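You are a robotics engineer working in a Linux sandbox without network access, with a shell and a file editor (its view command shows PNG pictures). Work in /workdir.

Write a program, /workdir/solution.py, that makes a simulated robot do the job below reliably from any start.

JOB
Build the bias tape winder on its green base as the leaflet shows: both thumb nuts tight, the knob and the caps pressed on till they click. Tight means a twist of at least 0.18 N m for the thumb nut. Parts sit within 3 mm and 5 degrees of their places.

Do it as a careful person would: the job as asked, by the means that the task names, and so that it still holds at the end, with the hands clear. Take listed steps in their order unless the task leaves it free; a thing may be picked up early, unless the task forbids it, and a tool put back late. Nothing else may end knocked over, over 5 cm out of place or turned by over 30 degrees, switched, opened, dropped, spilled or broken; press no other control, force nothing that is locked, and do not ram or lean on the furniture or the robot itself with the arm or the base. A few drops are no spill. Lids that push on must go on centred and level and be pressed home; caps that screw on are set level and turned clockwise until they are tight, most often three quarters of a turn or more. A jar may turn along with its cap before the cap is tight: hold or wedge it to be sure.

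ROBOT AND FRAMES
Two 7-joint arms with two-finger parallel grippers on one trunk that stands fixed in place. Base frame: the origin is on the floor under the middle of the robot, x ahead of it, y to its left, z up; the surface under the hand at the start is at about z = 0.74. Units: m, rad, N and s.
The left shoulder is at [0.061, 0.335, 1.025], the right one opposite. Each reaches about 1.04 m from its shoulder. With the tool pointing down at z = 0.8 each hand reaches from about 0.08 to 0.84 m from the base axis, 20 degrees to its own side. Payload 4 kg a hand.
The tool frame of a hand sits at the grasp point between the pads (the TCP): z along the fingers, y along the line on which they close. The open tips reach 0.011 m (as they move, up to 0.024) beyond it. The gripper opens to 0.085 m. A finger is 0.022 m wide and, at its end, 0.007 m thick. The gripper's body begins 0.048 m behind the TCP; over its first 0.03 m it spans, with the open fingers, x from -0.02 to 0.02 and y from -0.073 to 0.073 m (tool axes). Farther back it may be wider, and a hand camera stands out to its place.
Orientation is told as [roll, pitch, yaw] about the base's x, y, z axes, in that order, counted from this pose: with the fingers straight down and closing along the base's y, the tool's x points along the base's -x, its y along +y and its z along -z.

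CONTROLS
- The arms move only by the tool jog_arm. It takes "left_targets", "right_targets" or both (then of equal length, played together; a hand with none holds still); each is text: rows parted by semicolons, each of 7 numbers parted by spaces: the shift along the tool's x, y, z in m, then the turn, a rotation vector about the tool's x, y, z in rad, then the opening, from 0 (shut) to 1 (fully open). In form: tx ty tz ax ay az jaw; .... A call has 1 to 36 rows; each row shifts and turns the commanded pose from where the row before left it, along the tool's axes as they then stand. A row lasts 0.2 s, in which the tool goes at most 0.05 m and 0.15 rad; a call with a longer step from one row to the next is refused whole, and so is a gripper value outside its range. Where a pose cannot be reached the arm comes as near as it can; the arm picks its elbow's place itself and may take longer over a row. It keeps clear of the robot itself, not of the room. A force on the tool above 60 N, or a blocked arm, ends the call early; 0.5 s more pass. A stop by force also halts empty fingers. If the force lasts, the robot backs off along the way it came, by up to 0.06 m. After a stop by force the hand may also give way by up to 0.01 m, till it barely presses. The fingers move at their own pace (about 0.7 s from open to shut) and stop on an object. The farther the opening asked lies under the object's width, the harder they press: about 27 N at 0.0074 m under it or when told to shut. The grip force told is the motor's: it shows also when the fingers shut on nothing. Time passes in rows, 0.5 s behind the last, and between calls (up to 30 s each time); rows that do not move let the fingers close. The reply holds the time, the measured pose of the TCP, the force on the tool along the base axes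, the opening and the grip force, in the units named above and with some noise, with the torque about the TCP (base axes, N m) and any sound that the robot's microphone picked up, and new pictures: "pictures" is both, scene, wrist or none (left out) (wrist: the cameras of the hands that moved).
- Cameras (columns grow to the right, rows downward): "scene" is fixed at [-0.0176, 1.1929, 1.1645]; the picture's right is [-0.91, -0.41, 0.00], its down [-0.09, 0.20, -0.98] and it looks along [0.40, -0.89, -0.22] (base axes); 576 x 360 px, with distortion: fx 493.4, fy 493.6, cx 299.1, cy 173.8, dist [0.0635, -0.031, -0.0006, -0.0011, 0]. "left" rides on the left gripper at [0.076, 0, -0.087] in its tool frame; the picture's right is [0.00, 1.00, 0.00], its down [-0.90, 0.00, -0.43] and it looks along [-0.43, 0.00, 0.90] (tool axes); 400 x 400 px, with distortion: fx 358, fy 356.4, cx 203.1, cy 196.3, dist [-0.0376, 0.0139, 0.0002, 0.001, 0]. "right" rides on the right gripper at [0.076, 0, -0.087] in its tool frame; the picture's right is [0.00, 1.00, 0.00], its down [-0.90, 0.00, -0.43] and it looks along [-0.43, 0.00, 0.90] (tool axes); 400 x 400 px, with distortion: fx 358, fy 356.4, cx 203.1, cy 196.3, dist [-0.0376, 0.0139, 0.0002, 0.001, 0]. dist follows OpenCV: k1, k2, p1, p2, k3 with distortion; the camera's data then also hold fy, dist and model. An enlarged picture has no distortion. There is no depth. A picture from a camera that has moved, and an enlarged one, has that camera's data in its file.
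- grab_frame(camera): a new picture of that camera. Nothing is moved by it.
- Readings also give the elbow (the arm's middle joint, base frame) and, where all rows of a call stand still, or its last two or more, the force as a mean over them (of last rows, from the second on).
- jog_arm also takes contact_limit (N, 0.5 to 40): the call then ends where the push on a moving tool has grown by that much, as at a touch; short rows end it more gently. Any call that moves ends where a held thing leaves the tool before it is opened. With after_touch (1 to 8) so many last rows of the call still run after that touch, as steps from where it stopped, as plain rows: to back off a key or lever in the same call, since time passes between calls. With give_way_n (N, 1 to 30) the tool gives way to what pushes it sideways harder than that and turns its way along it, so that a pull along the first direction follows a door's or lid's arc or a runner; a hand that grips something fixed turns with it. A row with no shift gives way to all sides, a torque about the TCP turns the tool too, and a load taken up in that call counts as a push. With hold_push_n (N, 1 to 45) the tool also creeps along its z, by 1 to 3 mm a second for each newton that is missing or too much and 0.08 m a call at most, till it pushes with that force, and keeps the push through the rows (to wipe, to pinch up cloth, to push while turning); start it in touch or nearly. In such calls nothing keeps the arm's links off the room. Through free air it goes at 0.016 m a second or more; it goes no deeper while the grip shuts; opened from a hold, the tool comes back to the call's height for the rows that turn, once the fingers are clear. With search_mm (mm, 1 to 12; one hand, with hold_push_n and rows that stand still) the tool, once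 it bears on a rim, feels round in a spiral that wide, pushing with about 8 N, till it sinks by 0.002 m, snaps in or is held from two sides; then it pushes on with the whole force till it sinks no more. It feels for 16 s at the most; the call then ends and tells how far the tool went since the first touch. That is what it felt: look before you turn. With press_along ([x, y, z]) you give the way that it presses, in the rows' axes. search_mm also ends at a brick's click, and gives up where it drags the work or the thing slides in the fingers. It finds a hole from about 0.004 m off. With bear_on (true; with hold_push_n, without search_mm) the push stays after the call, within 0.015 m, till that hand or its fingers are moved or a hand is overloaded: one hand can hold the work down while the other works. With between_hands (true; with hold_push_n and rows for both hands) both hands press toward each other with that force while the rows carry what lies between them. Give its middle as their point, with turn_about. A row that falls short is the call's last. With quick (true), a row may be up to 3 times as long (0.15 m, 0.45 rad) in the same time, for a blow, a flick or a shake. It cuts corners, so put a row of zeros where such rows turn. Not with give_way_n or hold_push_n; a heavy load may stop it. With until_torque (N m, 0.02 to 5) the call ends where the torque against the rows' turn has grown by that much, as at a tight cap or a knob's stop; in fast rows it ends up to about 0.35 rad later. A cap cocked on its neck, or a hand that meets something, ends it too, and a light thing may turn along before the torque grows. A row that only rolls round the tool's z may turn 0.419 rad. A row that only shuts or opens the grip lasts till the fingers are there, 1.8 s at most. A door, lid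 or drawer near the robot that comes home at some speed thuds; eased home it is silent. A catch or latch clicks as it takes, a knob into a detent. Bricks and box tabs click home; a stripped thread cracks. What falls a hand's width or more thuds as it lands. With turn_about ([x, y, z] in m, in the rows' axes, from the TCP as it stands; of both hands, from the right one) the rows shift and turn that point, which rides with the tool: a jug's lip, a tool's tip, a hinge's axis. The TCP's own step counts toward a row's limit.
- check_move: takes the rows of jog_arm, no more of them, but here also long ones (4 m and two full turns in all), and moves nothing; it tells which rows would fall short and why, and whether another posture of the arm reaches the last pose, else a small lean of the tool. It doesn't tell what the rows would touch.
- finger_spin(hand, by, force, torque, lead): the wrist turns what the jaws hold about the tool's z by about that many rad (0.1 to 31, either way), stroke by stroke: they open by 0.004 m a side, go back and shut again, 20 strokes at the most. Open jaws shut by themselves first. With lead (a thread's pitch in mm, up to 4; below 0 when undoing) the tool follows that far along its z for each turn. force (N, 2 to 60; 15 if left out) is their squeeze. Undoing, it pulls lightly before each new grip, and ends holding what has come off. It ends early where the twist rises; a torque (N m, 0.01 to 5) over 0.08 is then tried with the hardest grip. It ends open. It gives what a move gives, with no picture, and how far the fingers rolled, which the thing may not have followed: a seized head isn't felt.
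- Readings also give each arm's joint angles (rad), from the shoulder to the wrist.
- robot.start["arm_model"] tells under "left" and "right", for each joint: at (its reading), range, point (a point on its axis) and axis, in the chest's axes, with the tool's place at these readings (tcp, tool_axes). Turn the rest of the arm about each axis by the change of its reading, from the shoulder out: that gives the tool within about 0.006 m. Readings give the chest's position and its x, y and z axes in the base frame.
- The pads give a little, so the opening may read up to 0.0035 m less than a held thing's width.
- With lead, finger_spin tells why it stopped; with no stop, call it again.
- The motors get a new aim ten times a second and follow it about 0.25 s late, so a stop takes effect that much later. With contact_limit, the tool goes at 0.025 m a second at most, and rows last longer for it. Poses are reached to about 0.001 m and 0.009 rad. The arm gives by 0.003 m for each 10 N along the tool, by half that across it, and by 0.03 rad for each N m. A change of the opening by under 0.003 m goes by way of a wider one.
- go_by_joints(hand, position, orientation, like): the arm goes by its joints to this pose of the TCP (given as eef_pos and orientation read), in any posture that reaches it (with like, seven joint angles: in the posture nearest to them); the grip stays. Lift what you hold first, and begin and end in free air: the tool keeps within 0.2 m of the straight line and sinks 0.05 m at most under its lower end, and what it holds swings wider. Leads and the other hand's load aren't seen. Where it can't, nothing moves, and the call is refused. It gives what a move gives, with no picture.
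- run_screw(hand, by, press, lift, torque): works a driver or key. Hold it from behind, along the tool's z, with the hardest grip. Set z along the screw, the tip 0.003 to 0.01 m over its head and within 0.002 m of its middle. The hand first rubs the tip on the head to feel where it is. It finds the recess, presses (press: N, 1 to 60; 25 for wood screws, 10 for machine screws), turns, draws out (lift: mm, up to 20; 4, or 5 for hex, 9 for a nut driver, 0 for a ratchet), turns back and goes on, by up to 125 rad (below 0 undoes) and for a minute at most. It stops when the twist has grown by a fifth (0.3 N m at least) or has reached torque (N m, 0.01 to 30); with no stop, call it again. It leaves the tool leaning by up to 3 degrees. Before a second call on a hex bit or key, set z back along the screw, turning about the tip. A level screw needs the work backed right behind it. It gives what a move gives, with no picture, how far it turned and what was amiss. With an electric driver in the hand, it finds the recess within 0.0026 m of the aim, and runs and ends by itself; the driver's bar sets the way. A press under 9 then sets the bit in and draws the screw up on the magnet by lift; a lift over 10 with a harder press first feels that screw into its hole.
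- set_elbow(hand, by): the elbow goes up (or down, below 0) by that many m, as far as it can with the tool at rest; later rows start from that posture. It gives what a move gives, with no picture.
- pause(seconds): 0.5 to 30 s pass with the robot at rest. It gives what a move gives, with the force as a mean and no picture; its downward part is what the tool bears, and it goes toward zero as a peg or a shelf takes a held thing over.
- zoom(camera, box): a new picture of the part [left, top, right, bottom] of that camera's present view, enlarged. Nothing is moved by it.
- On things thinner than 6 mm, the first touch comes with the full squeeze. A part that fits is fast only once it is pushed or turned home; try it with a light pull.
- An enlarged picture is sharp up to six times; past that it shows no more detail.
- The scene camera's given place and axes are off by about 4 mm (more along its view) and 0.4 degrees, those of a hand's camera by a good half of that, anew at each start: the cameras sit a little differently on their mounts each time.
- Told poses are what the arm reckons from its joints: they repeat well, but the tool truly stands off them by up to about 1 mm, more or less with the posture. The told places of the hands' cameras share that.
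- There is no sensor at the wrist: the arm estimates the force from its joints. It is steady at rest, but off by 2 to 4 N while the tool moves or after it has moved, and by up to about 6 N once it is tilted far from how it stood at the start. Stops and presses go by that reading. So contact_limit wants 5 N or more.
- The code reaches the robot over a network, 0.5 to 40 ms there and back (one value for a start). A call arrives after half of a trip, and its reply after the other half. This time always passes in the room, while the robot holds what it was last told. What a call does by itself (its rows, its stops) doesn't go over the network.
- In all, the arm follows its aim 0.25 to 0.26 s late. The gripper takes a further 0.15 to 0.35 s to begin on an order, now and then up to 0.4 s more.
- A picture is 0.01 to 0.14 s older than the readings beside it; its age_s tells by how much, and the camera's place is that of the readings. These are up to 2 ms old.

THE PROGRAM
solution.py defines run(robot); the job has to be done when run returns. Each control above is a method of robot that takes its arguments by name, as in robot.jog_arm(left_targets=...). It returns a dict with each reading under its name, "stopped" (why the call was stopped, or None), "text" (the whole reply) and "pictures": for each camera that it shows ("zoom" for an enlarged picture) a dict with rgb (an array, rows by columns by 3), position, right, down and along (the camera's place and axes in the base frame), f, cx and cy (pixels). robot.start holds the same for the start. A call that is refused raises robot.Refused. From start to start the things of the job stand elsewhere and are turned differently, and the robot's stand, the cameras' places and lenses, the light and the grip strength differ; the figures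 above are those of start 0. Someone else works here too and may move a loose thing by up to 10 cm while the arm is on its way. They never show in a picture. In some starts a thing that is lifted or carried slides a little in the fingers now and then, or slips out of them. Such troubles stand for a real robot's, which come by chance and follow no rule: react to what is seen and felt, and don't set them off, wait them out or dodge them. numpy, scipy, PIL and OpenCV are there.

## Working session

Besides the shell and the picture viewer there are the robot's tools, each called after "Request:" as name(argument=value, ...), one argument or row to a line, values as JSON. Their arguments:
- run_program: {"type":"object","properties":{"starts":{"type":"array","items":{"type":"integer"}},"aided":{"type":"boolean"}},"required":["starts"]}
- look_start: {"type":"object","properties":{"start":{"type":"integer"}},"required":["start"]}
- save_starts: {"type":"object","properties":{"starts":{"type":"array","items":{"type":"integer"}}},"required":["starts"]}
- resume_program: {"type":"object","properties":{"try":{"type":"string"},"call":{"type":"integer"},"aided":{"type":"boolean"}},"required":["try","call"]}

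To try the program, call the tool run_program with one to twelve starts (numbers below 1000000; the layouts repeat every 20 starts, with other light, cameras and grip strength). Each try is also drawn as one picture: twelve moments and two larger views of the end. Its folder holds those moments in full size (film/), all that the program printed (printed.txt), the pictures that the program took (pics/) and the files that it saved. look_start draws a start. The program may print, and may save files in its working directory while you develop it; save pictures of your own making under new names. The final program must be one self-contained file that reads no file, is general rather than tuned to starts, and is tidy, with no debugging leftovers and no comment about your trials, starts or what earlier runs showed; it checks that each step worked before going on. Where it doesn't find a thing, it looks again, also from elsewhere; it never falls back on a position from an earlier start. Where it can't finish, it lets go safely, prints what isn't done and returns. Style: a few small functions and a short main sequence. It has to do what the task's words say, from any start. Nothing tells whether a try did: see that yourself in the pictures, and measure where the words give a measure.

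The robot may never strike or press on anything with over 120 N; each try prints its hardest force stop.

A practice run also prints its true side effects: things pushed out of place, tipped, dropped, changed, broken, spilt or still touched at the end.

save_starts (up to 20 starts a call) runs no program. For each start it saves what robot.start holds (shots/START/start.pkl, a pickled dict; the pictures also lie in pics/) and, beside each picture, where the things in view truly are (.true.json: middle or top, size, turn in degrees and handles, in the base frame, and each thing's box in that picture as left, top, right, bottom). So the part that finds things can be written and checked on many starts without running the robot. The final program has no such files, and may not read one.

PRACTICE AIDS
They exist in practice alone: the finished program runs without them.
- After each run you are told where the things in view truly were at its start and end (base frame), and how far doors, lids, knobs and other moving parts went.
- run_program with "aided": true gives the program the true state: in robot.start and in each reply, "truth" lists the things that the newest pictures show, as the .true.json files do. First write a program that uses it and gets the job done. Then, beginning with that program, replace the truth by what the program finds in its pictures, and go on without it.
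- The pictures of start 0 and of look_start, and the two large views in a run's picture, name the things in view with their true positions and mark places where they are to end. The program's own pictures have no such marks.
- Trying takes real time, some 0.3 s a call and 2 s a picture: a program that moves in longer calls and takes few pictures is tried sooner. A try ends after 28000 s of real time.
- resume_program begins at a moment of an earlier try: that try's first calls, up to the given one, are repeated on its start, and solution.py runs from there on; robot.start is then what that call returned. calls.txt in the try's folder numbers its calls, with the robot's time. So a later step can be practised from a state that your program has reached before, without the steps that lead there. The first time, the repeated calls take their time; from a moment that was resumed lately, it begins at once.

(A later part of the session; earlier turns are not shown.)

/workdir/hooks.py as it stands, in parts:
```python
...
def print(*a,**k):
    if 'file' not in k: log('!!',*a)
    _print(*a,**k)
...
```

Request:
run_program(
  starts=[172,173,174,175,176,177,178,179,180,181,182,185],
)

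```text
start 172: the program ran to its end; ended at 1169 s after 489 calls; force stops 0; side effects: none; picture: runs/039_start172/film.png
truly, at the start (base frame, m): thrust collar middle [0.586, 0.396, 0.745], turned 1.0 degrees; thrust collar middle [0.679, 0.35, 0.745], turned 98.0 degrees; thrust collar middle [0.4, 0.275, 0.745], turned -142.0 degrees; large gear middle [0.596, 0.299, 0.762], turned -93.0 degrees; idler gear middle [0.399, 0.145, 0.751], turned 31.0 degrees; small gear middle [0.689, 0.432, 0.762], turned -2.0 degrees; bridge pillar middle [0.706, 0.225, 0.756], turned -31.0 degrees; bridge pillar middle [0.704, 0.097, 0.756], turned 165.0 degrees; bridge plate middle [0.652, 0.06, 0.744], turned -90.0 degrees; crank arm middle [0.588, 0.097, 0.756], turned 112.0 degrees; lower reel flange middle [0.553, -0.195, 0.748], turned 177.0 degrees; reel core middle [0.554, -0.348, 0.752], turned 143.0 degrees; upper reel flange middle [0.702, -0.2, 0.748], turned 27.0 degrees; guide roller middle [0.712, -0.006, 0.756], turned -145.0 degrees; thumb nut middle [0.393, 0.022, 0.748], turned -128.0 degrees; thumb nut middle [0.396, 0.327, 0.748], turned -52.0 degrees
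truly, at the end (base frame, m): thrust collar middle [0.517, 0.057, 0.759], turned 2.0 degrees; thrust collar middle [0.517, 0.133, 0.759], turned 73.0 degrees; thrust collar middle [0.517, 0.005, 0.759], turned -158.0 degrees; large gear middle [0.517, 0.133, 0.787], turned -90.0 degrees; idler gear middle [0.517, 0.057, 0.775], turned 25.0 degrees; small gear middle [0.517, 0.005, 0.786], turned -90.0 degrees; bridge pillar middle [0.517, 0.208, 0.77], turned -32.0 degrees; bridge pillar middle [0.517, -0.077, 0.77], turned 75.0 degrees; bridge plate middle [0.517, 0.065, 0.791], turned -90.0 degrees; crank arm middle [0.518, 0.114, 0.813], turned -90.0 degrees; lower reel flange middle [0.518, 0.004, 0.805], turned 180.0 degrees; reel core middle [0.518, 0.004, 0.813], turned -172.0 degrees; upper reel flange middle [0.517, 0.005, 0.834], turned 57.0 degrees; guide roller middle [0.473, -0.042, 0.81], turned -104.0 degrees; thumb nut middle [0.517, 0.208, 0.803], turned -153.0 degrees; thumb nut middle [0.517, -0.077, 0.803], turned -121.0 degrees
the large gear is not where it was; looking for it
a part has slipped out of the left hand; looking for it
the winder is built

start 173: the program ran to its end; ended at 1002 s after 438 calls; force stops 0; side effects: none; picture: runs/039_start173/film.png
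truly, at the start (base frame, m): thrust collar middle [0.725, 0.267, 0.745], turned -108.0 degrees; thrust collar middle [0.527, 0.221, 0.745], turned 51.0 degrees; thrust collar middle [0.388, 0.328, 0.745], turned -9.0 degrees; large gear middle [0.42, 0.206, 0.762], turned -105.0 degrees; idler gear middle [0.503, 0.314, 0.751], turned -90.0 degrees; small gear middle [0.418, 0.399, 0.762], turned 66.0 degrees; bridge pillar middle [0.657, 0.264, 0.756], turned -133.0 degrees; bridge pillar middle [0.643, 0.182, 0.756], turned 81.0 degrees; bridge plate middle [0.648, -0.026, 0.744], turned 75.0 degrees; crank arm middle [0.399, -0.048, 0.756], turned -179.0 degrees; lower reel flange middle [0.381, -0.35, 0.748], turned -103.0 degrees; reel core middle [0.51, -0.385, 0.752], turned 139.0 degrees; upper reel flange middle [0.646, -0.277, 0.748], turned -90.0 degrees; guide roller middle [0.573, -0.221, 0.756], turned -59.0 degrees; thumb nut middle [0.39, 0.033, 0.748], turned -96.0 degrees; thumb nut middle [0.378, -0.231, 0.748], turned -143.0 degrees
truly, at the end (base frame, m): thrust collar middle [0.517, 0.007, 0.759], turned -152.0 degrees; thrust collar middle [0.517, 0.083, 0.759], turned 35.0 degrees; thrust collar middle [0.517, -0.045, 0.759], turned -61.0 degrees; large gear middle [0.517, 0.083, 0.787], turned -89.0 degrees; idler gear middle [0.517, 0.007, 0.775], turned -123.0 degrees; small gear middle [0.517, -0.045, 0.786], turned 1.0 degrees; bridge pillar middle [0.517, 0.158, 0.77], turned -153.0 degrees; bridge pillar middle [0.517, -0.127, 0.77], turned 52.0 degrees; bridge plate middle [0.517, 0.016, 0.791], turned -90.0 degrees; crank arm middle [0.518, 0.064, 0.813], turned -88.0 degrees; lower reel flange middle [0.517, -0.045, 0.805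], turned -89.0 degrees; reel core middle [0.517, -0.046, 0.813], turned -177.0 degrees; upper reel flange middle [0.517, -0.045, 0.834], turned -61.0 degrees; guide roller middle [0.473, -0.092, 0.81], turned -43.0 degrees; thumb nut middle [0.517, 0.158, 0.803], turned -127.0 degrees; thumb nut middle [0.517, -0.127, 0.803], turned -155.0 degrees
the winder is built

start 174: the program ran to its end; ended at 976 s after 429 calls; force stops 0; side effects: none; picture: runs/039_start174/film.png
truly, at the start (base frame, m): thrust collar middle [0.463, 0.232, 0.745], turned -38.0 degrees; thrust collar middle [0.456, -0.102, 0.745], turned 126.0 degrees; thrust collar middle [0.402, -0.072, 0.745], turned 95.0 degrees; large gear middle [0.585, 0.24, 0.762], turned -117.0 degrees; idler gear middle [0.724, 0.274, 0.751], turned -33.0 degrees; small gear middle [0.432, 0.365, 0.762], turned 103.0 degrees; bridge pillar middle [0.743, 0.113, 0.756], turned -41.0 degrees; bridge pillar middle [0.402, 0.036, 0.756], turned -105.0 degrees; bridge plate middle [0.687, -0.121, 0.744], turned -92.0 degrees; crank arm middle [0.446, 0.099, 0.756], turned -86.0 degrees; lower reel flange middle [0.481, -0.254, 0.748], turned -177.0 degrees; reel core middle [0.477, -0.419, 0.752], turned 18.0 degrees; upper reel flange middle [0.719, -0.388, 0.748], turned 25.0 degrees; guide roller middle [0.562, -0.257, 0.756], turned -69.0 degrees; thumb nut middle [0.728, 0.159, 0.748], turned 5.0 degrees; thumb nut middle [0.492, 0.372, 0.748], turned -112.0 degrees
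truly, at the end (base frame, m): thrust collar middle [0.567, -0.095, 0.759], turned -60.0 degrees; large gear middle [0.567, 0.033, 0.787], turned -179.0 degrees; idler gear middle [0.567, -0.043, 0.775], turned -57.0 degrees; small gear middle [0.567, -0.095, 0.786], turned 90.0 degrees; bridge pillar middle [0.567, -0.177, 0.77], turned -37.0 degrees; bridge pillar middle [0.567, 0.108, 0.77], turned -75.0 degrees; bridge plate middle [0.567, -0.035, 0.791], turned -90.0 degrees; crank arm middle [0.568, 0.014, 0.813], turned -88.0 degrees; lower reel flange middle [0.568, -0.095, 0.805], turned 179.0 degrees; reel core middle [0.568, -0.095, 0.813], turned 48.0 degrees; upper reel flange middle [0.567, -0.095, 0.834], turned 55.0 degrees; thumb nut middle [0.567, -0.177, 0.803], turned -57.0 degrees; thumb nut middle [0.567, 0.108, 0.803], turned -135.0 degrees; axle cap middle [0.567, -0.095, 0.851], turned 41.0 degrees; red tape gun middle [0.591, 0.531, 0.769], turned 10.0 degrees; pink shipping box back bottom flap middle [0.481, 0.757, 0.751], turned to 0.0 degrees (shut 90.0, open 0.0)
truly, parts that move: pink shipping box back bottom flap turns from 90 (shut) to 0 (open) degrees: 0 at the start, 0 to 0 on the way, 0 at the end
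the winder is built

start 175: the program ran to its end; ended at 1056 s after 465 calls; force stops 0; side effects: none; picture: runs/039_start175/film.png
truly, at the start (base frame, m): thrust collar middle [0.368, -0.012, 0.745], turned 93.0 degrees; thrust collar middle [0.434, 0.406, 0.745], turned -165.0 degrees; thrust collar middle [0.515, 0.42, 0.745], turned 129.0 degrees; large gear middle [0.425, 0.29, 0.762], turned -118.0 degrees; idler gear middle [0.551, 0.313, 0.751], turned 169.0 degrees; small gear middle [0.353, 0.091, 0.762], turned -66.0 degrees; bridge pillar middle [0.556, -0.004, 0.756], turned -119.0 degrees; bridge pillar middle [0.627, 0.321, 0.756], turned -34.0 degrees; bridge plate middle [0.619, 0.051, 0.744], turned -94.0 degrees; crank arm middle [0.471, -0.212, 0.756], turned 153.0 degrees; lower reel flange middle [0.351, -0.197, 0.748], turned -125.0 degrees; reel core middle [0.434, -0.332, 0.752], turned 12.0 degrees; upper reel flange middle [0.627, -0.187, 0.748], turned -93.0 degrees; guide roller middle [0.361, -0.343, 0.756], turned -142.0 degrees; thumb nut middle [0.307, 0.178, 0.748], turned 178.0 degrees; thumb nut middle [0.553, 0.223, 0.748], turned 76.0 degrees
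truly, at the end (base frame, m): thrust collar middle [0.467, 0.083, 0.759], turned 92.0 degrees; thrust collar middle [0.467, 0.007, 0.759], turned 88.0 degrees; large gear middle [0.467, 0.083, 0.787], turned 179.0 degrees; idler gear middle [0.467, 0.007, 0.775], turned 121.0 degrees; small gear middle [0.467, -0.045, 0.786], turned -86.0 degrees; bridge pillar middle [0.467, -0.127, 0.77], turned 153.0 degrees; bridge pillar middle [0.467, 0.158, 0.77], turned -51.0 degrees; bridge plate middle [0.467, 0.016, 0.791], turned -90.0 degrees; crank arm middle [0.466, 0.064, 0.813], turned -91.0 degrees; lower reel flange middle [0.467, -0.045, 0.805], turned -86.0 degrees; reel core middle [0.467, -0.045, 0.813], turned 42.0 degrees; upper reel flange middle [0.467, -0.045, 0.834], turned -78.0 degrees; guide roller middle [0.423, -0.092, 0.81], turned -69.0 degrees; thumb nut middle [0.467, -0.127, 0.803], turned 95.0 degrees; thumb nut middle [0.467, 0.158, 0.803], turned 37.0 degrees; crank knob middle [0.466, 0.038, 0.827], turned 94.0 degrees
the bridge pillar is not where it was; looking for it
the winder is built

start 176: the program ran to its end; ended at 1204 s after 525 calls; force stops 0; side effects: none; picture: runs/039_start176/film.png
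truly, at the start (base frame, m): thrust collar middle [0.748, 0.376, 0.745], turned 124.0 degrees; thrust collar middle [0.744, 0.49, 0.745], turned -65.0 degrees; thrust collar middle [0.599, 0.331, 0.745], turned -27.0 degrees; large gear middle [0.553, 0.428, 0.762], turned -94.0 degrees; idler gear middle [0.828, 0.424, 0.751], turned 34.0 degrees; small gear middle [0.494, 0.336, 0.762], turned 92.0 degrees; bridge pillar middle [0.46, 0.476, 0.756], turned 17.0 degrees; bridge pillar middle [0.445, 0.526, 0.756], turned 172.0 degrees; bridge plate middle [0.711, 0.175, 0.744], turned -75.0 degrees; crank arm middle [0.415, 0.333, 0.756], turned -74.0 degrees; lower reel flange middle [0.469, -0.172, 0.748], turned 136.0 degrees; reel core middle [0.437, 0.047, 0.752], turned 84.0 degrees; upper reel flange middle [0.723, -0.102, 0.748], turned -90.0 degrees; guide roller middle [0.537, -0.303, 0.756], turned 61.0 degrees; thumb nut middle [0.45, 0.246, 0.748], turned 112.0 degrees; thumb nut middle [0.429, 0.113, 0.748], turned -158.0 degrees
truly, at the end (base frame, m): thrust collar middle [0.567, 0.055, 0.759], turned 86.0 degrees; thrust collar middle [0.567, 0.107, 0.759], turned -120.0 degrees; thrust collar middle [0.567, 0.183, 0.759], turned -43.0 degrees; large gear middle [0.567, 0.183, 0.787], turned -88.0 degrees; idler gear middle [0.567, 0.107, 0.775], turned -25.0 degrees; small gear middle [0.567, 0.055, 0.786], turned 90.0 degrees; bridge pillar middle [0.567, 0.258, 0.77], turned -15.0 degrees; bridge pillar middle [0.567, -0.027, 0.77], turned 58.0 degrees; bridge plate middle [0.567, 0.115, 0.791], turned -90.0 degrees; crank arm middle [0.568, 0.164, 0.813], turned -87.0 degrees; lower reel flange middle [0.567, 0.055, 0.805], turned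 -180.0 degrees; reel core middle [0.567, 0.055, 0.813], turned 87.0 degrees; upper reel flange middle [0.567, 0.055, 0.834], turned -76.0 degrees; guide roller middle [0.523, 0.008, 0.81], turned 71.0 degrees; thumb nut middle [0.567, -0.027, 0.803], turned 100.0 degrees; thumb nut middle [0.567, 0.258, 0.803], turned -111.0 degrees
a part has slipped out of the left hand; looking for it
a part has slipped out of the left hand; looking for it
the winder is built

start 177: the program ran to its end; ended at 968 s after 420 calls; force stops 0; side effects: none; picture: runs/039_start177/film.png
truly, at the start (base frame, m): thrust collar middle [0.348, 0.288, 0.745], turned -135.0 degrees; thrust collar middle [0.536, 0.169, 0.745], turned 130.0 degrees; thrust collar middle [0.585, 0.221, 0.745], turned -154.0 degrees; large gear middle [0.45, 0.26, 0.762], turned -80.0 degrees; idler gear middle [0.682, 0.26, 0.751], turned -150.0 degrees; small gear middle [0.545, 0.296, 0.762], turned 10.0 degrees; bridge pillar middle [0.658, 0.08, 0.756], turned -89.0 degrees; bridge pillar middle [0.711, 0.391, 0.756], turned 68.0 degrees; bridge plate middle [0.585, -0.04, 0.744], turned -98.0 degrees; crank arm middle [0.345, 0.014, 0.756], turned 101.0 degrees; lower reel flange middle [0.347, -0.334, 0.748], turned -107.0 degrees; reel core middle [0.678, -0.342, 0.752], turned 71.0 degrees; upper reel flange middle [0.548, -0.297, 0.748], turned 0.0 degrees; guide roller middle [0.351, -0.163, 0.756], turned -27.0 degrees; thumb nut middle [0.315, 0.119, 0.748], turned 122.0 degrees; thumb nut middle [0.319, 0.184, 0.748], turned 91.0 degrees
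truly, at the end (base frame, m): thrust collar middle [0.467, -0.095, 0.759], turned 144.0 degrees; thrust collar middle [0.467, 0.033, 0.759], turned 114.0 degrees; thrust collar middle [0.467, -0.043, 0.759], turned 177.0 degrees; large gear middle [0.467, 0.033, 0.787], turned -90.0 degrees; idler gear middle [0.467, -0.043, 0.775], turned 171.0 degrees; small gear middle [0.467, -0.095, 0.786], turned 1.0 degrees; bridge pillar middle [0.467, -0.177, 0.77], turned -89.0 degrees; bridge pillar middle [0.467, 0.108, 0.77], turned 53.0 degrees; bridge plate middle [0.468, -0.034, 0.791], turned -90.0 degrees; crank arm middle [0.467, 0.014, 0.813], turned -90.0 degrees; lower reel flange middle [0.467, -0.095, 0.805], turned -88.0 degrees; reel core middle [0.467, -0.095, 0.813], turned 100.0 degrees; upper reel flange middle [0.467, -0.095, 0.834], turned 31.0 degrees; guide roller middle [0.423, -0.142, 0.81], turned -12.0 degrees; thumb nut middle [0.467, 0.108, 0.803], turned 96.0 degrees; thumb nut middle [0.467, -0.177, 0.803], turned 18.0 degrees
the winder is built

start 178: the program ran to its end; ended at 1543 s after 618 calls; force stops 0; side effects: none; picture: runs/039_start178/film.png
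truly, at the start (base frame, m): thrust collar middle [0.366, -0.072, 0.745], turned 162.0 degrees; thrust collar middle [0.475, 0.227, 0.745], turned -42.0 degrees; thrust collar middle [0.346, 0.194, 0.745], turned 74.0 degrees; large gear middle [0.511, 0.14, 0.762], turned 169.0 degrees; idler gear middle [0.698, 0.18, 0.751], turned 28.0 degrees; small gear middle [0.421, 0.248, 0.762], turned 77.0 degrees; bridge pillar middle [0.613, 0.175, 0.756], turned -45.0 degrees; bridge pillar middle [0.549, 0.308, 0.756], turned 168.0 degrees; bridge plate middle [0.636, -0.126, 0.744], turned -83.0 degrees; crank arm middle [0.332, -0.306, 0.756], turned 121.0 degrees; lower reel flange middle [0.394, -0.508, 0.748], turned 53.0 degrees; reel core middle [0.429, -0.298, 0.752], turned 167.0 degrees; upper reel flange middle [0.56, -0.407, 0.748], turned -35.0 degrees; guide roller middle [0.656, -0.513, 0.756], turned 49.0 degrees; thumb nut middle [0.413, 0.075, 0.748], turned 36.0 degrees; thumb nut middle [0.428, -0.075, 0.748], turned 161.0 degrees
truly, at the end (base frame, m): thrust collar middle [0.517, -0.093, 0.759], turned 162.0 degrees; thrust collar middle [0.517, -0.145, 0.759], turned -52.0 degrees; thrust collar middle [0.517, -0.017, 0.759], turned 44.0 degrees; large gear middle [0.517, -0.018, 0.786], turned -180.0 degrees; idler gear middle [0.517, -0.093, 0.775], turned 9.0 degrees; small gear middle [0.517, -0.145, 0.786], turned -1.0 degrees; bridge pillar middle [0.517, 0.058, 0.77], turned -63.0 degrees; bridge pillar middle [0.517, -0.227, 0.77], turned 78.0 degrees; bridge plate middle [0.517, -0.085, 0.791], turned -90.0 degrees; crank arm middle [0.332, -0.306, 0.756], turned 121.0 degrees; lower reel flange middle [0.394, -0.508, 0.748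], turned 53.0 degrees; reel core middle [0.429, -0.298, 0.752], turned 167.0 degrees; upper reel flange middle [0.56, -0.407, 0.748], turned -35.0 degrees; guide roller middle [0.535, -0.262, 0.749], turned -93.0 degrees; thumb nut middle [0.517, 0.058, 0.803], turned 20.0 degrees; thumb nut middle [0.517, -0.227, 0.803], turned 139.0 degrees
a part has slipped out of the right hand; looking for it
a part has slipped out of the right hand; looking for it
a part has slipped out of the right hand; looking for it
giving up: the guide roller is not to be found
not done: guide roller, crank arm, lower reel flange, knob, reel core, upper reel flange, cap, cap

start 179: the program ran to its end; ended at 1131 s after 484 calls; force stops 0; side effects: none; picture: runs/039_start179/film.png
truly, at the start (base frame, m): thrust collar middle [0.725, 0.227, 0.745], turned 176.0 degrees; thrust collar middle [0.497, 0.185, 0.745], turned 103.0 degrees; thrust collar middle [0.378, 0.367, 0.745], turned -53.0 degrees; large gear middle [0.411, 0.211, 0.762], turned 90.0 degrees; idler gear middle [0.306, 0.28, 0.751], turned 94.0 degrees; small gear middle [0.615, 0.273, 0.762], turned 93.0 degrees; bridge pillar middle [0.372, 0.066, 0.756], turned 64.0 degrees; bridge pillar middle [0.53, 0.267, 0.756], turned 119.0 degrees; bridge plate middle [0.601, 0.016, 0.744], turned -110.0 degrees; crank arm middle [0.353, -0.004, 0.756], turned -139.0 degrees; lower reel flange middle [0.423, -0.287, 0.748], turned -78.0 degrees; reel core middle [0.383, -0.421, 0.752], turned 32.0 degrees; upper reel flange middle [0.626, -0.32, 0.748], turned -100.0 degrees; guide roller middle [0.331, -0.106, 0.756], turned 38.0 degrees; thumb nut middle [0.503, 0.321, 0.748], turned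 -101.0 degrees; thumb nut middle [0.315, 0.146, 0.748], turned 64.0 degrees
truly, at the end (base frame, m): thrust collar middle [0.467, -0.095, 0.759], turned 102.0 degrees; thrust collar middle [0.467, 0.033, 0.759], turned 88.0 degrees; thrust collar middle [0.467, -0.043, 0.759], turned -22.0 degrees; large gear middle [0.467, 0.033, 0.787], turned 90.0 degrees; idler gear middle [0.467, -0.043, 0.775], turned 57.0 degrees; small gear middle [0.467, -0.095, 0.786], turned 90.0 degrees; bridge pillar middle [0.467, -0.177, 0.77], turned -15.0 degrees; bridge pillar middle [0.467, 0.108, 0.77], turned 108.0 degrees; bridge plate middle [0.467, -0.034, 0.791], turned -90.0 degrees; crank arm middle [0.467, 0.014, 0.813], turned -90.0 degrees; lower reel flange middle [0.467, -0.095, 0.805], turned -90.0 degrees; reel core middle [0.467, -0.095, 0.813], turned 75.0 degrees; upper reel flange middle [0.467, -0.095, 0.834], turned -70.0 degrees; guide roller middle [0.423, -0.142, 0.81], turned 26.0 degrees; thumb nut middle [0.467, 0.108, 0.803], turned -159.0 degrees; crank knob middle [0.467, -0.012, 0.827], turned 136.0 degrees
the thrust collar is not where it was; looking for it
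the fingers missed the thrust collar; looking for it
the winder is built

start 180: the program ran to its end; ended at 1109 s after 473 calls; force stops 0; side effects: none; picture: runs/039_start180/film.png
truly, at the start (base frame, m): thrust collar middle [0.398, 0.368, 0.745], turned -70.0 degrees; thrust collar middle [0.737, 0.205, 0.745], turned -124.0 degrees; thrust collar middle [0.36, 0.06, 0.745], turned -48.0 degrees; large gear middle [0.463, 0.217, 0.762], turned 104.0 degrees; idler gear middle [0.637, 0.156, 0.751], turned 45.0 degrees; small gear middle [0.337, 0.358, 0.762], turned -146.0 degrees; bridge pillar middle [0.343, 0.264, 0.756], turned 44.0 degrees; bridge pillar middle [0.549, 0.171, 0.756], turned -128.0 degrees; bridge plate middle [0.613, -0.08, 0.744], turned 61.0 degrees; crank arm middle [0.353, -0.031, 0.756], turned 52.0 degrees; lower reel flange middle [0.663, -0.414, 0.748], turned -167.0 degrees; reel core middle [0.611, -0.294, 0.752], turned -103.0 degrees; upper reel flange middle [0.463, -0.312, 0.748], turned 12.0 degrees; guide roller middle [0.379, -0.307, 0.756], turned 17.0 degrees; thumb nut middle [0.322, 0.131, 0.748], turned -155.0 degrees; thumb nut middle [0.336, -0.149, 0.748], turned 147.0 degrees
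truly, at the end (base frame, m): thrust collar middle [0.467, -0.043, 0.759], turned -118.0 degrees; thrust collar middle [0.467, -0.095, 0.759], turned -169.0 degrees; thrust collar middle [0.467, 0.033, 0.759], turned -65.0 degrees; large gear middle [0.467, 0.033, 0.787], turned 91.0 degrees; idler gear middle [0.467, -0.043, 0.775], turned 25.0 degrees; small gear middle [0.467, -0.095, 0.786], turned 93.0 degrees; bridge pillar middle [0.467, -0.177, 0.77], turned 29.0 degrees; bridge pillar middle [0.467, 0.108, 0.77], turned -126.0 degrees; bridge plate middle [0.467, -0.034, 0.791], turned -90.0 degrees; crank arm middle [0.468, 0.014, 0.813], turned -88.0 degrees; lower reel flange middle [0.468, -0.095, 0.805], turned -87.0 degrees; reel core middle [0.468, -0.094, 0.813], turned -71.0 degrees; upper reel flange middle [0.467, -0.095, 0.834], turned 44.0 degrees; guide roller middle [0.423, -0.142, 0.81], turned 45.0 degrees; thumb nut middle [0.467, 0.108, 0.803], turned 167.0 degrees; thumb nut middle [0.467, -0.177, 0.803], turned 157.0 degrees
the bridge pillar is not where it was; looking for it
the winder is built

start 181: the program ran to its end; ended at 984 s after 430 calls; force stops 0; side effects: none; picture: runs/039_start181/film.png
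truly, at the start (base frame, m): thrust collar middle [0.571, 0.299, 0.745], turned 136.0 degrees; thrust collar middle [0.532, 0.356, 0.745], turned -104.0 degrees; thrust collar middle [0.511, 0.309, 0.745], turned -58.0 degrees; large gear middle [0.414, 0.181, 0.762], turned 73.0 degrees; idler gear middle [0.564, 0.182, 0.751], turned -3.0 degrees; small gear middle [0.31, 0.221, 0.762], turned 8.0 degrees; bridge pillar middle [0.398, 0.31, 0.756], turned -42.0 degrees; bridge pillar middle [0.647, 0.132, 0.756], turned 133.0 degrees; bridge plate middle [0.605, -0.058, 0.744], turned -90.0 degrees; crank arm middle [0.347, -0.076, 0.756], turned 157.0 degrees; lower reel flange middle [0.375, -0.28, 0.748], turned 24.0 degrees; reel core middle [0.535, -0.348, 0.752], turned -11.0 degrees; upper reel flange middle [0.643, -0.42, 0.748], turned 153.0 degrees; guide roller middle [0.584, -0.325, 0.756], turned -178.0 degrees; thumb nut middle [0.325, 0.03, 0.748], turned -131.0 degrees; thumb nut middle [0.543, 0.101, 0.748], turned -77.0 degrees
truly, at the end (base frame, m): thrust collar middle [0.467, 0.033, 0.759], turned 105.0 degrees; thrust collar middle [0.467, -0.095, 0.759], turned -152.0 degrees; thrust collar middle [0.467, -0.043, 0.759], turned -89.0 degrees; large gear middle [0.467, 0.033, 0.787], turned 90.0 degrees; idler gear middle [0.467, -0.043, 0.775], turned -24.0 degrees; small gear middle [0.467, -0.095, 0.786], turned -2.0 degrees; bridge pillar middle [0.467, -0.177, 0.77], turned -85.0 degrees; bridge pillar middle [0.467, 0.108, 0.77], turned 136.0 degrees; bridge plate middle [0.468, -0.034, 0.791], turned -90.0 degrees; crank arm middle [0.467, 0.014, 0.813], turned -90.0 degrees; lower reel flange middle [0.467, -0.095, 0.805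], turned 88.0 degrees; reel core middle [0.467, -0.095, 0.813], turned 19.0 degrees; upper reel flange middle [0.467, -0.095, 0.834], turned -162.0 degrees; guide roller middle [0.423, -0.142, 0.81], turned 167.0 degrees; thumb nut middle [0.467, -0.177, 0.803], turned 159.0 degrees; thumb nut middle [0.467, 0.108, 0.803], turned -102.0 degrees
the winder is built

start 182: the program ran to its end; ended at 1006 s after 427 calls; force stops 0; side effects: none; picture: runs/039_start182/film.png
truly, at the start (base frame, m): thrust collar middle [0.4, 0.09, 0.745], turned 52.0 degrees; thrust collar middle [0.478, 0.33, 0.745], turned -95.0 degrees; thrust collar middle [0.406, 0.453, 0.745], turned -145.0 degrees; large gear middle [0.613, 0.286, 0.762], turned -160.0 degrees; idler gear middle [0.827, 0.445, 0.751], turned 113.0 degrees; small gear middle [0.449, 0.396, 0.762], turned 11.0 degrees; bridge pillar middle [0.598, 0.43, 0.756], turned 59.0 degrees; bridge pillar middle [0.581, 0.366, 0.756], turned 87.0 degrees; bridge plate middle [0.709, 0.121, 0.744], turned -91.0 degrees; crank arm middle [0.403, 0.249, 0.756], turned 1.0 degrees; lower reel flange middle [0.401, -0.273, 0.748], turned -121.0 degrees; reel core middle [0.539, -0.326, 0.752], turned -95.0 degrees; upper reel flange middle [0.727, -0.193, 0.748], turned -1.0 degrees; guide roller middle [0.632, -0.3, 0.756], turned 52.0 degrees; thumb nut middle [0.447, -0.037, 0.748], turned 83.0 degrees; thumb nut middle [0.521, -0.18, 0.748], turned -165.0 degrees
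truly, at the end (base frame, m): thrust collar middle [0.567, 0.133, 0.759], turned 67.0 degrees; thrust collar middle [0.567, 0.057, 0.759], turned -98.0 degrees; large gear middle [0.567, 0.133, 0.787], turned -180.0 degrees; idler gear middle [0.567, 0.056, 0.775], turned 40.0 degrees; small gear middle [0.567, 0.005, 0.786], turned 2.0 degrees; bridge pillar middle [0.567, -0.077, 0.77], turned 4.0 degrees; bridge pillar middle [0.567, 0.208, 0.77], turned 71.0 degrees; bridge plate middle [0.567, 0.066, 0.791], turned -90.0 degrees; crank arm middle [0.568, 0.114, 0.813], turned -89.0 degrees; lower reel flange middle [0.567, 0.005, 0.805], turned -88.0 degrees; reel core middle [0.566, 0.005, 0.813], turned -58.0 degrees; upper reel flange middle [0.567, 0.005, 0.834], turned 29.0 degrees; guide roller middle [0.523, -0.042, 0.81], turned 82.0 degrees; thumb nut middle [0.567, 0.208, 0.803], turned 102.0 degrees; crank knob middle [0.568, 0.088, 0.827], turned -157.0 degrees; axle cap middle [0.567, 0.133, 0.819], turned 90.0 degrees
the winder is built

start 185: the program ran to its end; ended at 1374 s after 552 calls; force stops 0; side effects: none; picture: runs/039_start185/film.png
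truly, at the start (base frame, m): thrust collar middle [0.26, 0.012, 0.745], turned 104.0 degrees; thrust collar middle [0.231, 0.128, 0.745], turned 88.0 degrees; thrust collar middle [0.276, -0.064, 0.745], turned 85.0 degrees; large gear middle [0.367, 0.143, 0.762], turned -105.0 degrees; idler gear middle [0.51, 0.155, 0.751], turned -138.0 degrees; small gear middle [0.626, 0.22, 0.762], turned 161.0 degrees; bridge pillar middle [0.286, 0.104, 0.756], turned 86.0 degrees; bridge pillar middle [0.398, 0.303, 0.756], turned -156.0 degrees; bridge plate middle [0.608, -0.035, 0.744], turned -89.0 degrees; crank arm middle [0.259, -0.144, 0.756], turned -80.0 degrees; lower reel flange middle [0.476, -0.493, 0.748], turned 150.0 degrees; reel core middle [0.465, -0.327, 0.752], turned 162.0 degrees; upper reel flange middle [0.338, -0.336, 0.748], turned 180.0 degrees; guide roller middle [0.31, -0.192, 0.756], turned 25.0 degrees; thumb nut middle [0.332, -0.054, 0.748], turned -98.0 degrees; thumb nut middle [0.518, -0.062, 0.748], turned 151.0 degrees
truly, at the end (base frame, m): thrust collar middle [0.417, -0.093, 0.759], turned 76.0 degrees; thrust collar middle [0.417, -0.145, 0.759], turned 117.0 degrees; large gear middle [0.417, -0.017, 0.787], turned -89.0 degrees; idler gear middle [0.417, -0.093, 0.775], turned -171.0 degrees; small gear middle [0.417, -0.145, 0.786], turned 88.0 degrees; bridge pillar middle [0.417, 0.058, 0.77], turned 72.0 degrees; bridge pillar middle [0.417, -0.227, 0.77], turned 161.0 degrees; bridge plate middle [0.417, -0.085, 0.791], turned -90.0 degrees; crank arm middle [0.418, -0.036, 0.813], turned -89.0 degrees; lower reel flange middle [0.418, -0.145, 0.805], turned 178.0 degrees; reel core middle [0.418, -0.145, 0.813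], turned -166.0 degrees; upper reel flange middle [0.417, -0.145, 0.834], turned -151.0 degrees; guide roller middle [0.373, -0.192, 0.81], turned 72.0 degrees; thumb nut middle [0.417, -0.227, 0.803], turned -126.0 degrees; thumb nut middle [0.417, 0.058, 0.803], turned 156.0 degrees; crank knob middle [0.419, -0.062, 0.827], turned -41.0 degrees
a part has slipped out of the left hand; looking for it
a part has slipped out of the left hand; looking for it
the crank arm is not where it was; looking for it
the winder is built
```

```bash
cd /workdir && ls runs/039_start178/pics | grep -c png; ls runs/039_start178/pics | tail -5; cat runs/039_start178/pics/$(ls runs/039_start178/pics | grep json | tail -1) | head -c 900; echo; grep -n "finger_spin" runs/039_start178/calls.txt; awk '$4=="zoom"{n++; if($1>380) printf "%d:%s(%s) ", n,$1,$2}' runs/039_start178/calls.txt; cat t25.py
```

```text
138
667_zoom.png
670_zoom.json
670_zoom.png
673_zoom.json
673_zoom.png
{"position": [0.7072, 0.2432, 1.0928], "right": [-1.0, 0.0029, 0.001], "down": [0.003, 0.9811, 0.1937], "along": [-0.0004, 0.1937, -0.9811], "f": 349.2, "cx": 203.5, "cy": 196.3, "age_s": 0.024}
290:290 721.2 s finger_spin
336:336 865.3 s finger_spin
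73:381(972.2) 74:385(978.2) 75:389(984.1) 76:393(1005.9) 77:397(1011.9) 78:401(1017.6) 79:405(1033.7) 80:408(1043.8) 81:412(1049.6) 82:416(1055.5) 83:420(1077.2) 84:424(1082.9) 85:428(1088.7) 86:432(1103.4) 87:435(1113.6) 88:439(1119.4) 89:443(1125.1) 90:447(1141.3) 91:450(1152.3) 92:454(1158.2) 93:458(1164.2) 94:462(1181.7) 95:466(1187.5) 96:470(1193.4) 97:474(1211.6) 98:477(1220.4) 99:481(1226.3) 100:485(1232.1) 101:489(1245.3) 102:492(1255.9) 103:496(1261.9) 104:500(1267.8) 105:504(1284.3) 106:507(1292.3) 107:511(1298.0) 108:515(1304.0) 109:519(1319.7) 110:522(1330.2) 111:526(1336.3) 112:530(1342.2) 113:534(1363.7) 114:538(1369.8) 115:542(1375.9) 116:546(1389.3) 117:549(1393.7) 118:552(1399.2) 119:555(1403.8) 120:558(1413.9) 121:562(1419.6) 122:566(1425.6) 123:570(1448.9) 124:574(1454.8) 125:578(1460.8) 126:582(1477.7) 127:585(1487.0) 128:589(1492.9) 129:593(1498.9) 130:599(1519.3) 131:602(1522.6) 132:605(1527.3) 133:608(1530.4) 134:611(1533.0) 135:614(1536.2) # replan from the last saved state of runs
from dev import *
KINDS={k.name:k for k in (BASE,LEAFLET,FURNITURE)+BIG_KINDS+SMALL_KINDS}
def state(run,call=None):
    S=pickle.load(open(f'runs/{run}/states.pkl','rb')); st=pickle.loads(S[max(c for c in S if c<=(call or 1e9))]); arms=[]
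    for d in st['arms']:
        a=Arm.__new__(Arm); a.misses=[]; a.fence=1.0; vars(a).update(d); arms.append(a)
    return arms,[Thing(KINDS[n],P,None if s is None else SEATS[s]) for n,P,s in st['things']],SEATS[st['i']]
if __name__=='__main__':
  for run in sys.argv[1:]:
    run,*c=run.split(':'); arms,th,seat=state(run,*map(int,c))
    for part in [t for t in th if t.kind is seat.kind and not t.seat]:
        if part.kind.reversible and part.place[2,2]<0: m=pose(*part.kind.shape.middle); part.place=part.place@m@pose(roll=np.pi)@inv(m)
        t0=time.time(); p=plan_to_seat(arms,th,part,seat,pose(*np.r_[seat.at or (-24,0),seat.foot]*MM)); w='direct'
        if not p:
            p=plan_detour(arms,th,part); w='detour' if p else 'NONE'
        print(run,part.kind.name,six(inv(th[0].place)@part.place),w,'%.0fs'%(time.time()-t0),*((p.arm.name,round(p.cost,1),np.array([tilt_of(part.place@p.grip),tilt_of(p.goal@p.grip)]),round(p.width*1e3),round(p.drop*1e3),six(p.goal)) if p else ()),flush=True)
```

```bash
cd /workdir && python - <<'E'
import glob,cv2,numpy as np
F=sorted(glob.glob('runs/039_start178/pics/*zoom.png'),key=lambda f:int(f.split('/')[-1].split('_')[0]))
print(len(F))
ims=[]
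for i in range(62,98):
    im=cv2.resize(cv2.imread(F[i]),(260,260),interpolation=cv2.INTER_AREA); cv2.putText(im,str(i+1),(3,18),0,0.6,(255,255,255),2); ims.append(im)
cv2.imwrite('v/b.png',np.vstack([np.hstack(ims[r*6:r*6+6]) for r in range(6)]))
E
```

```text
135
```

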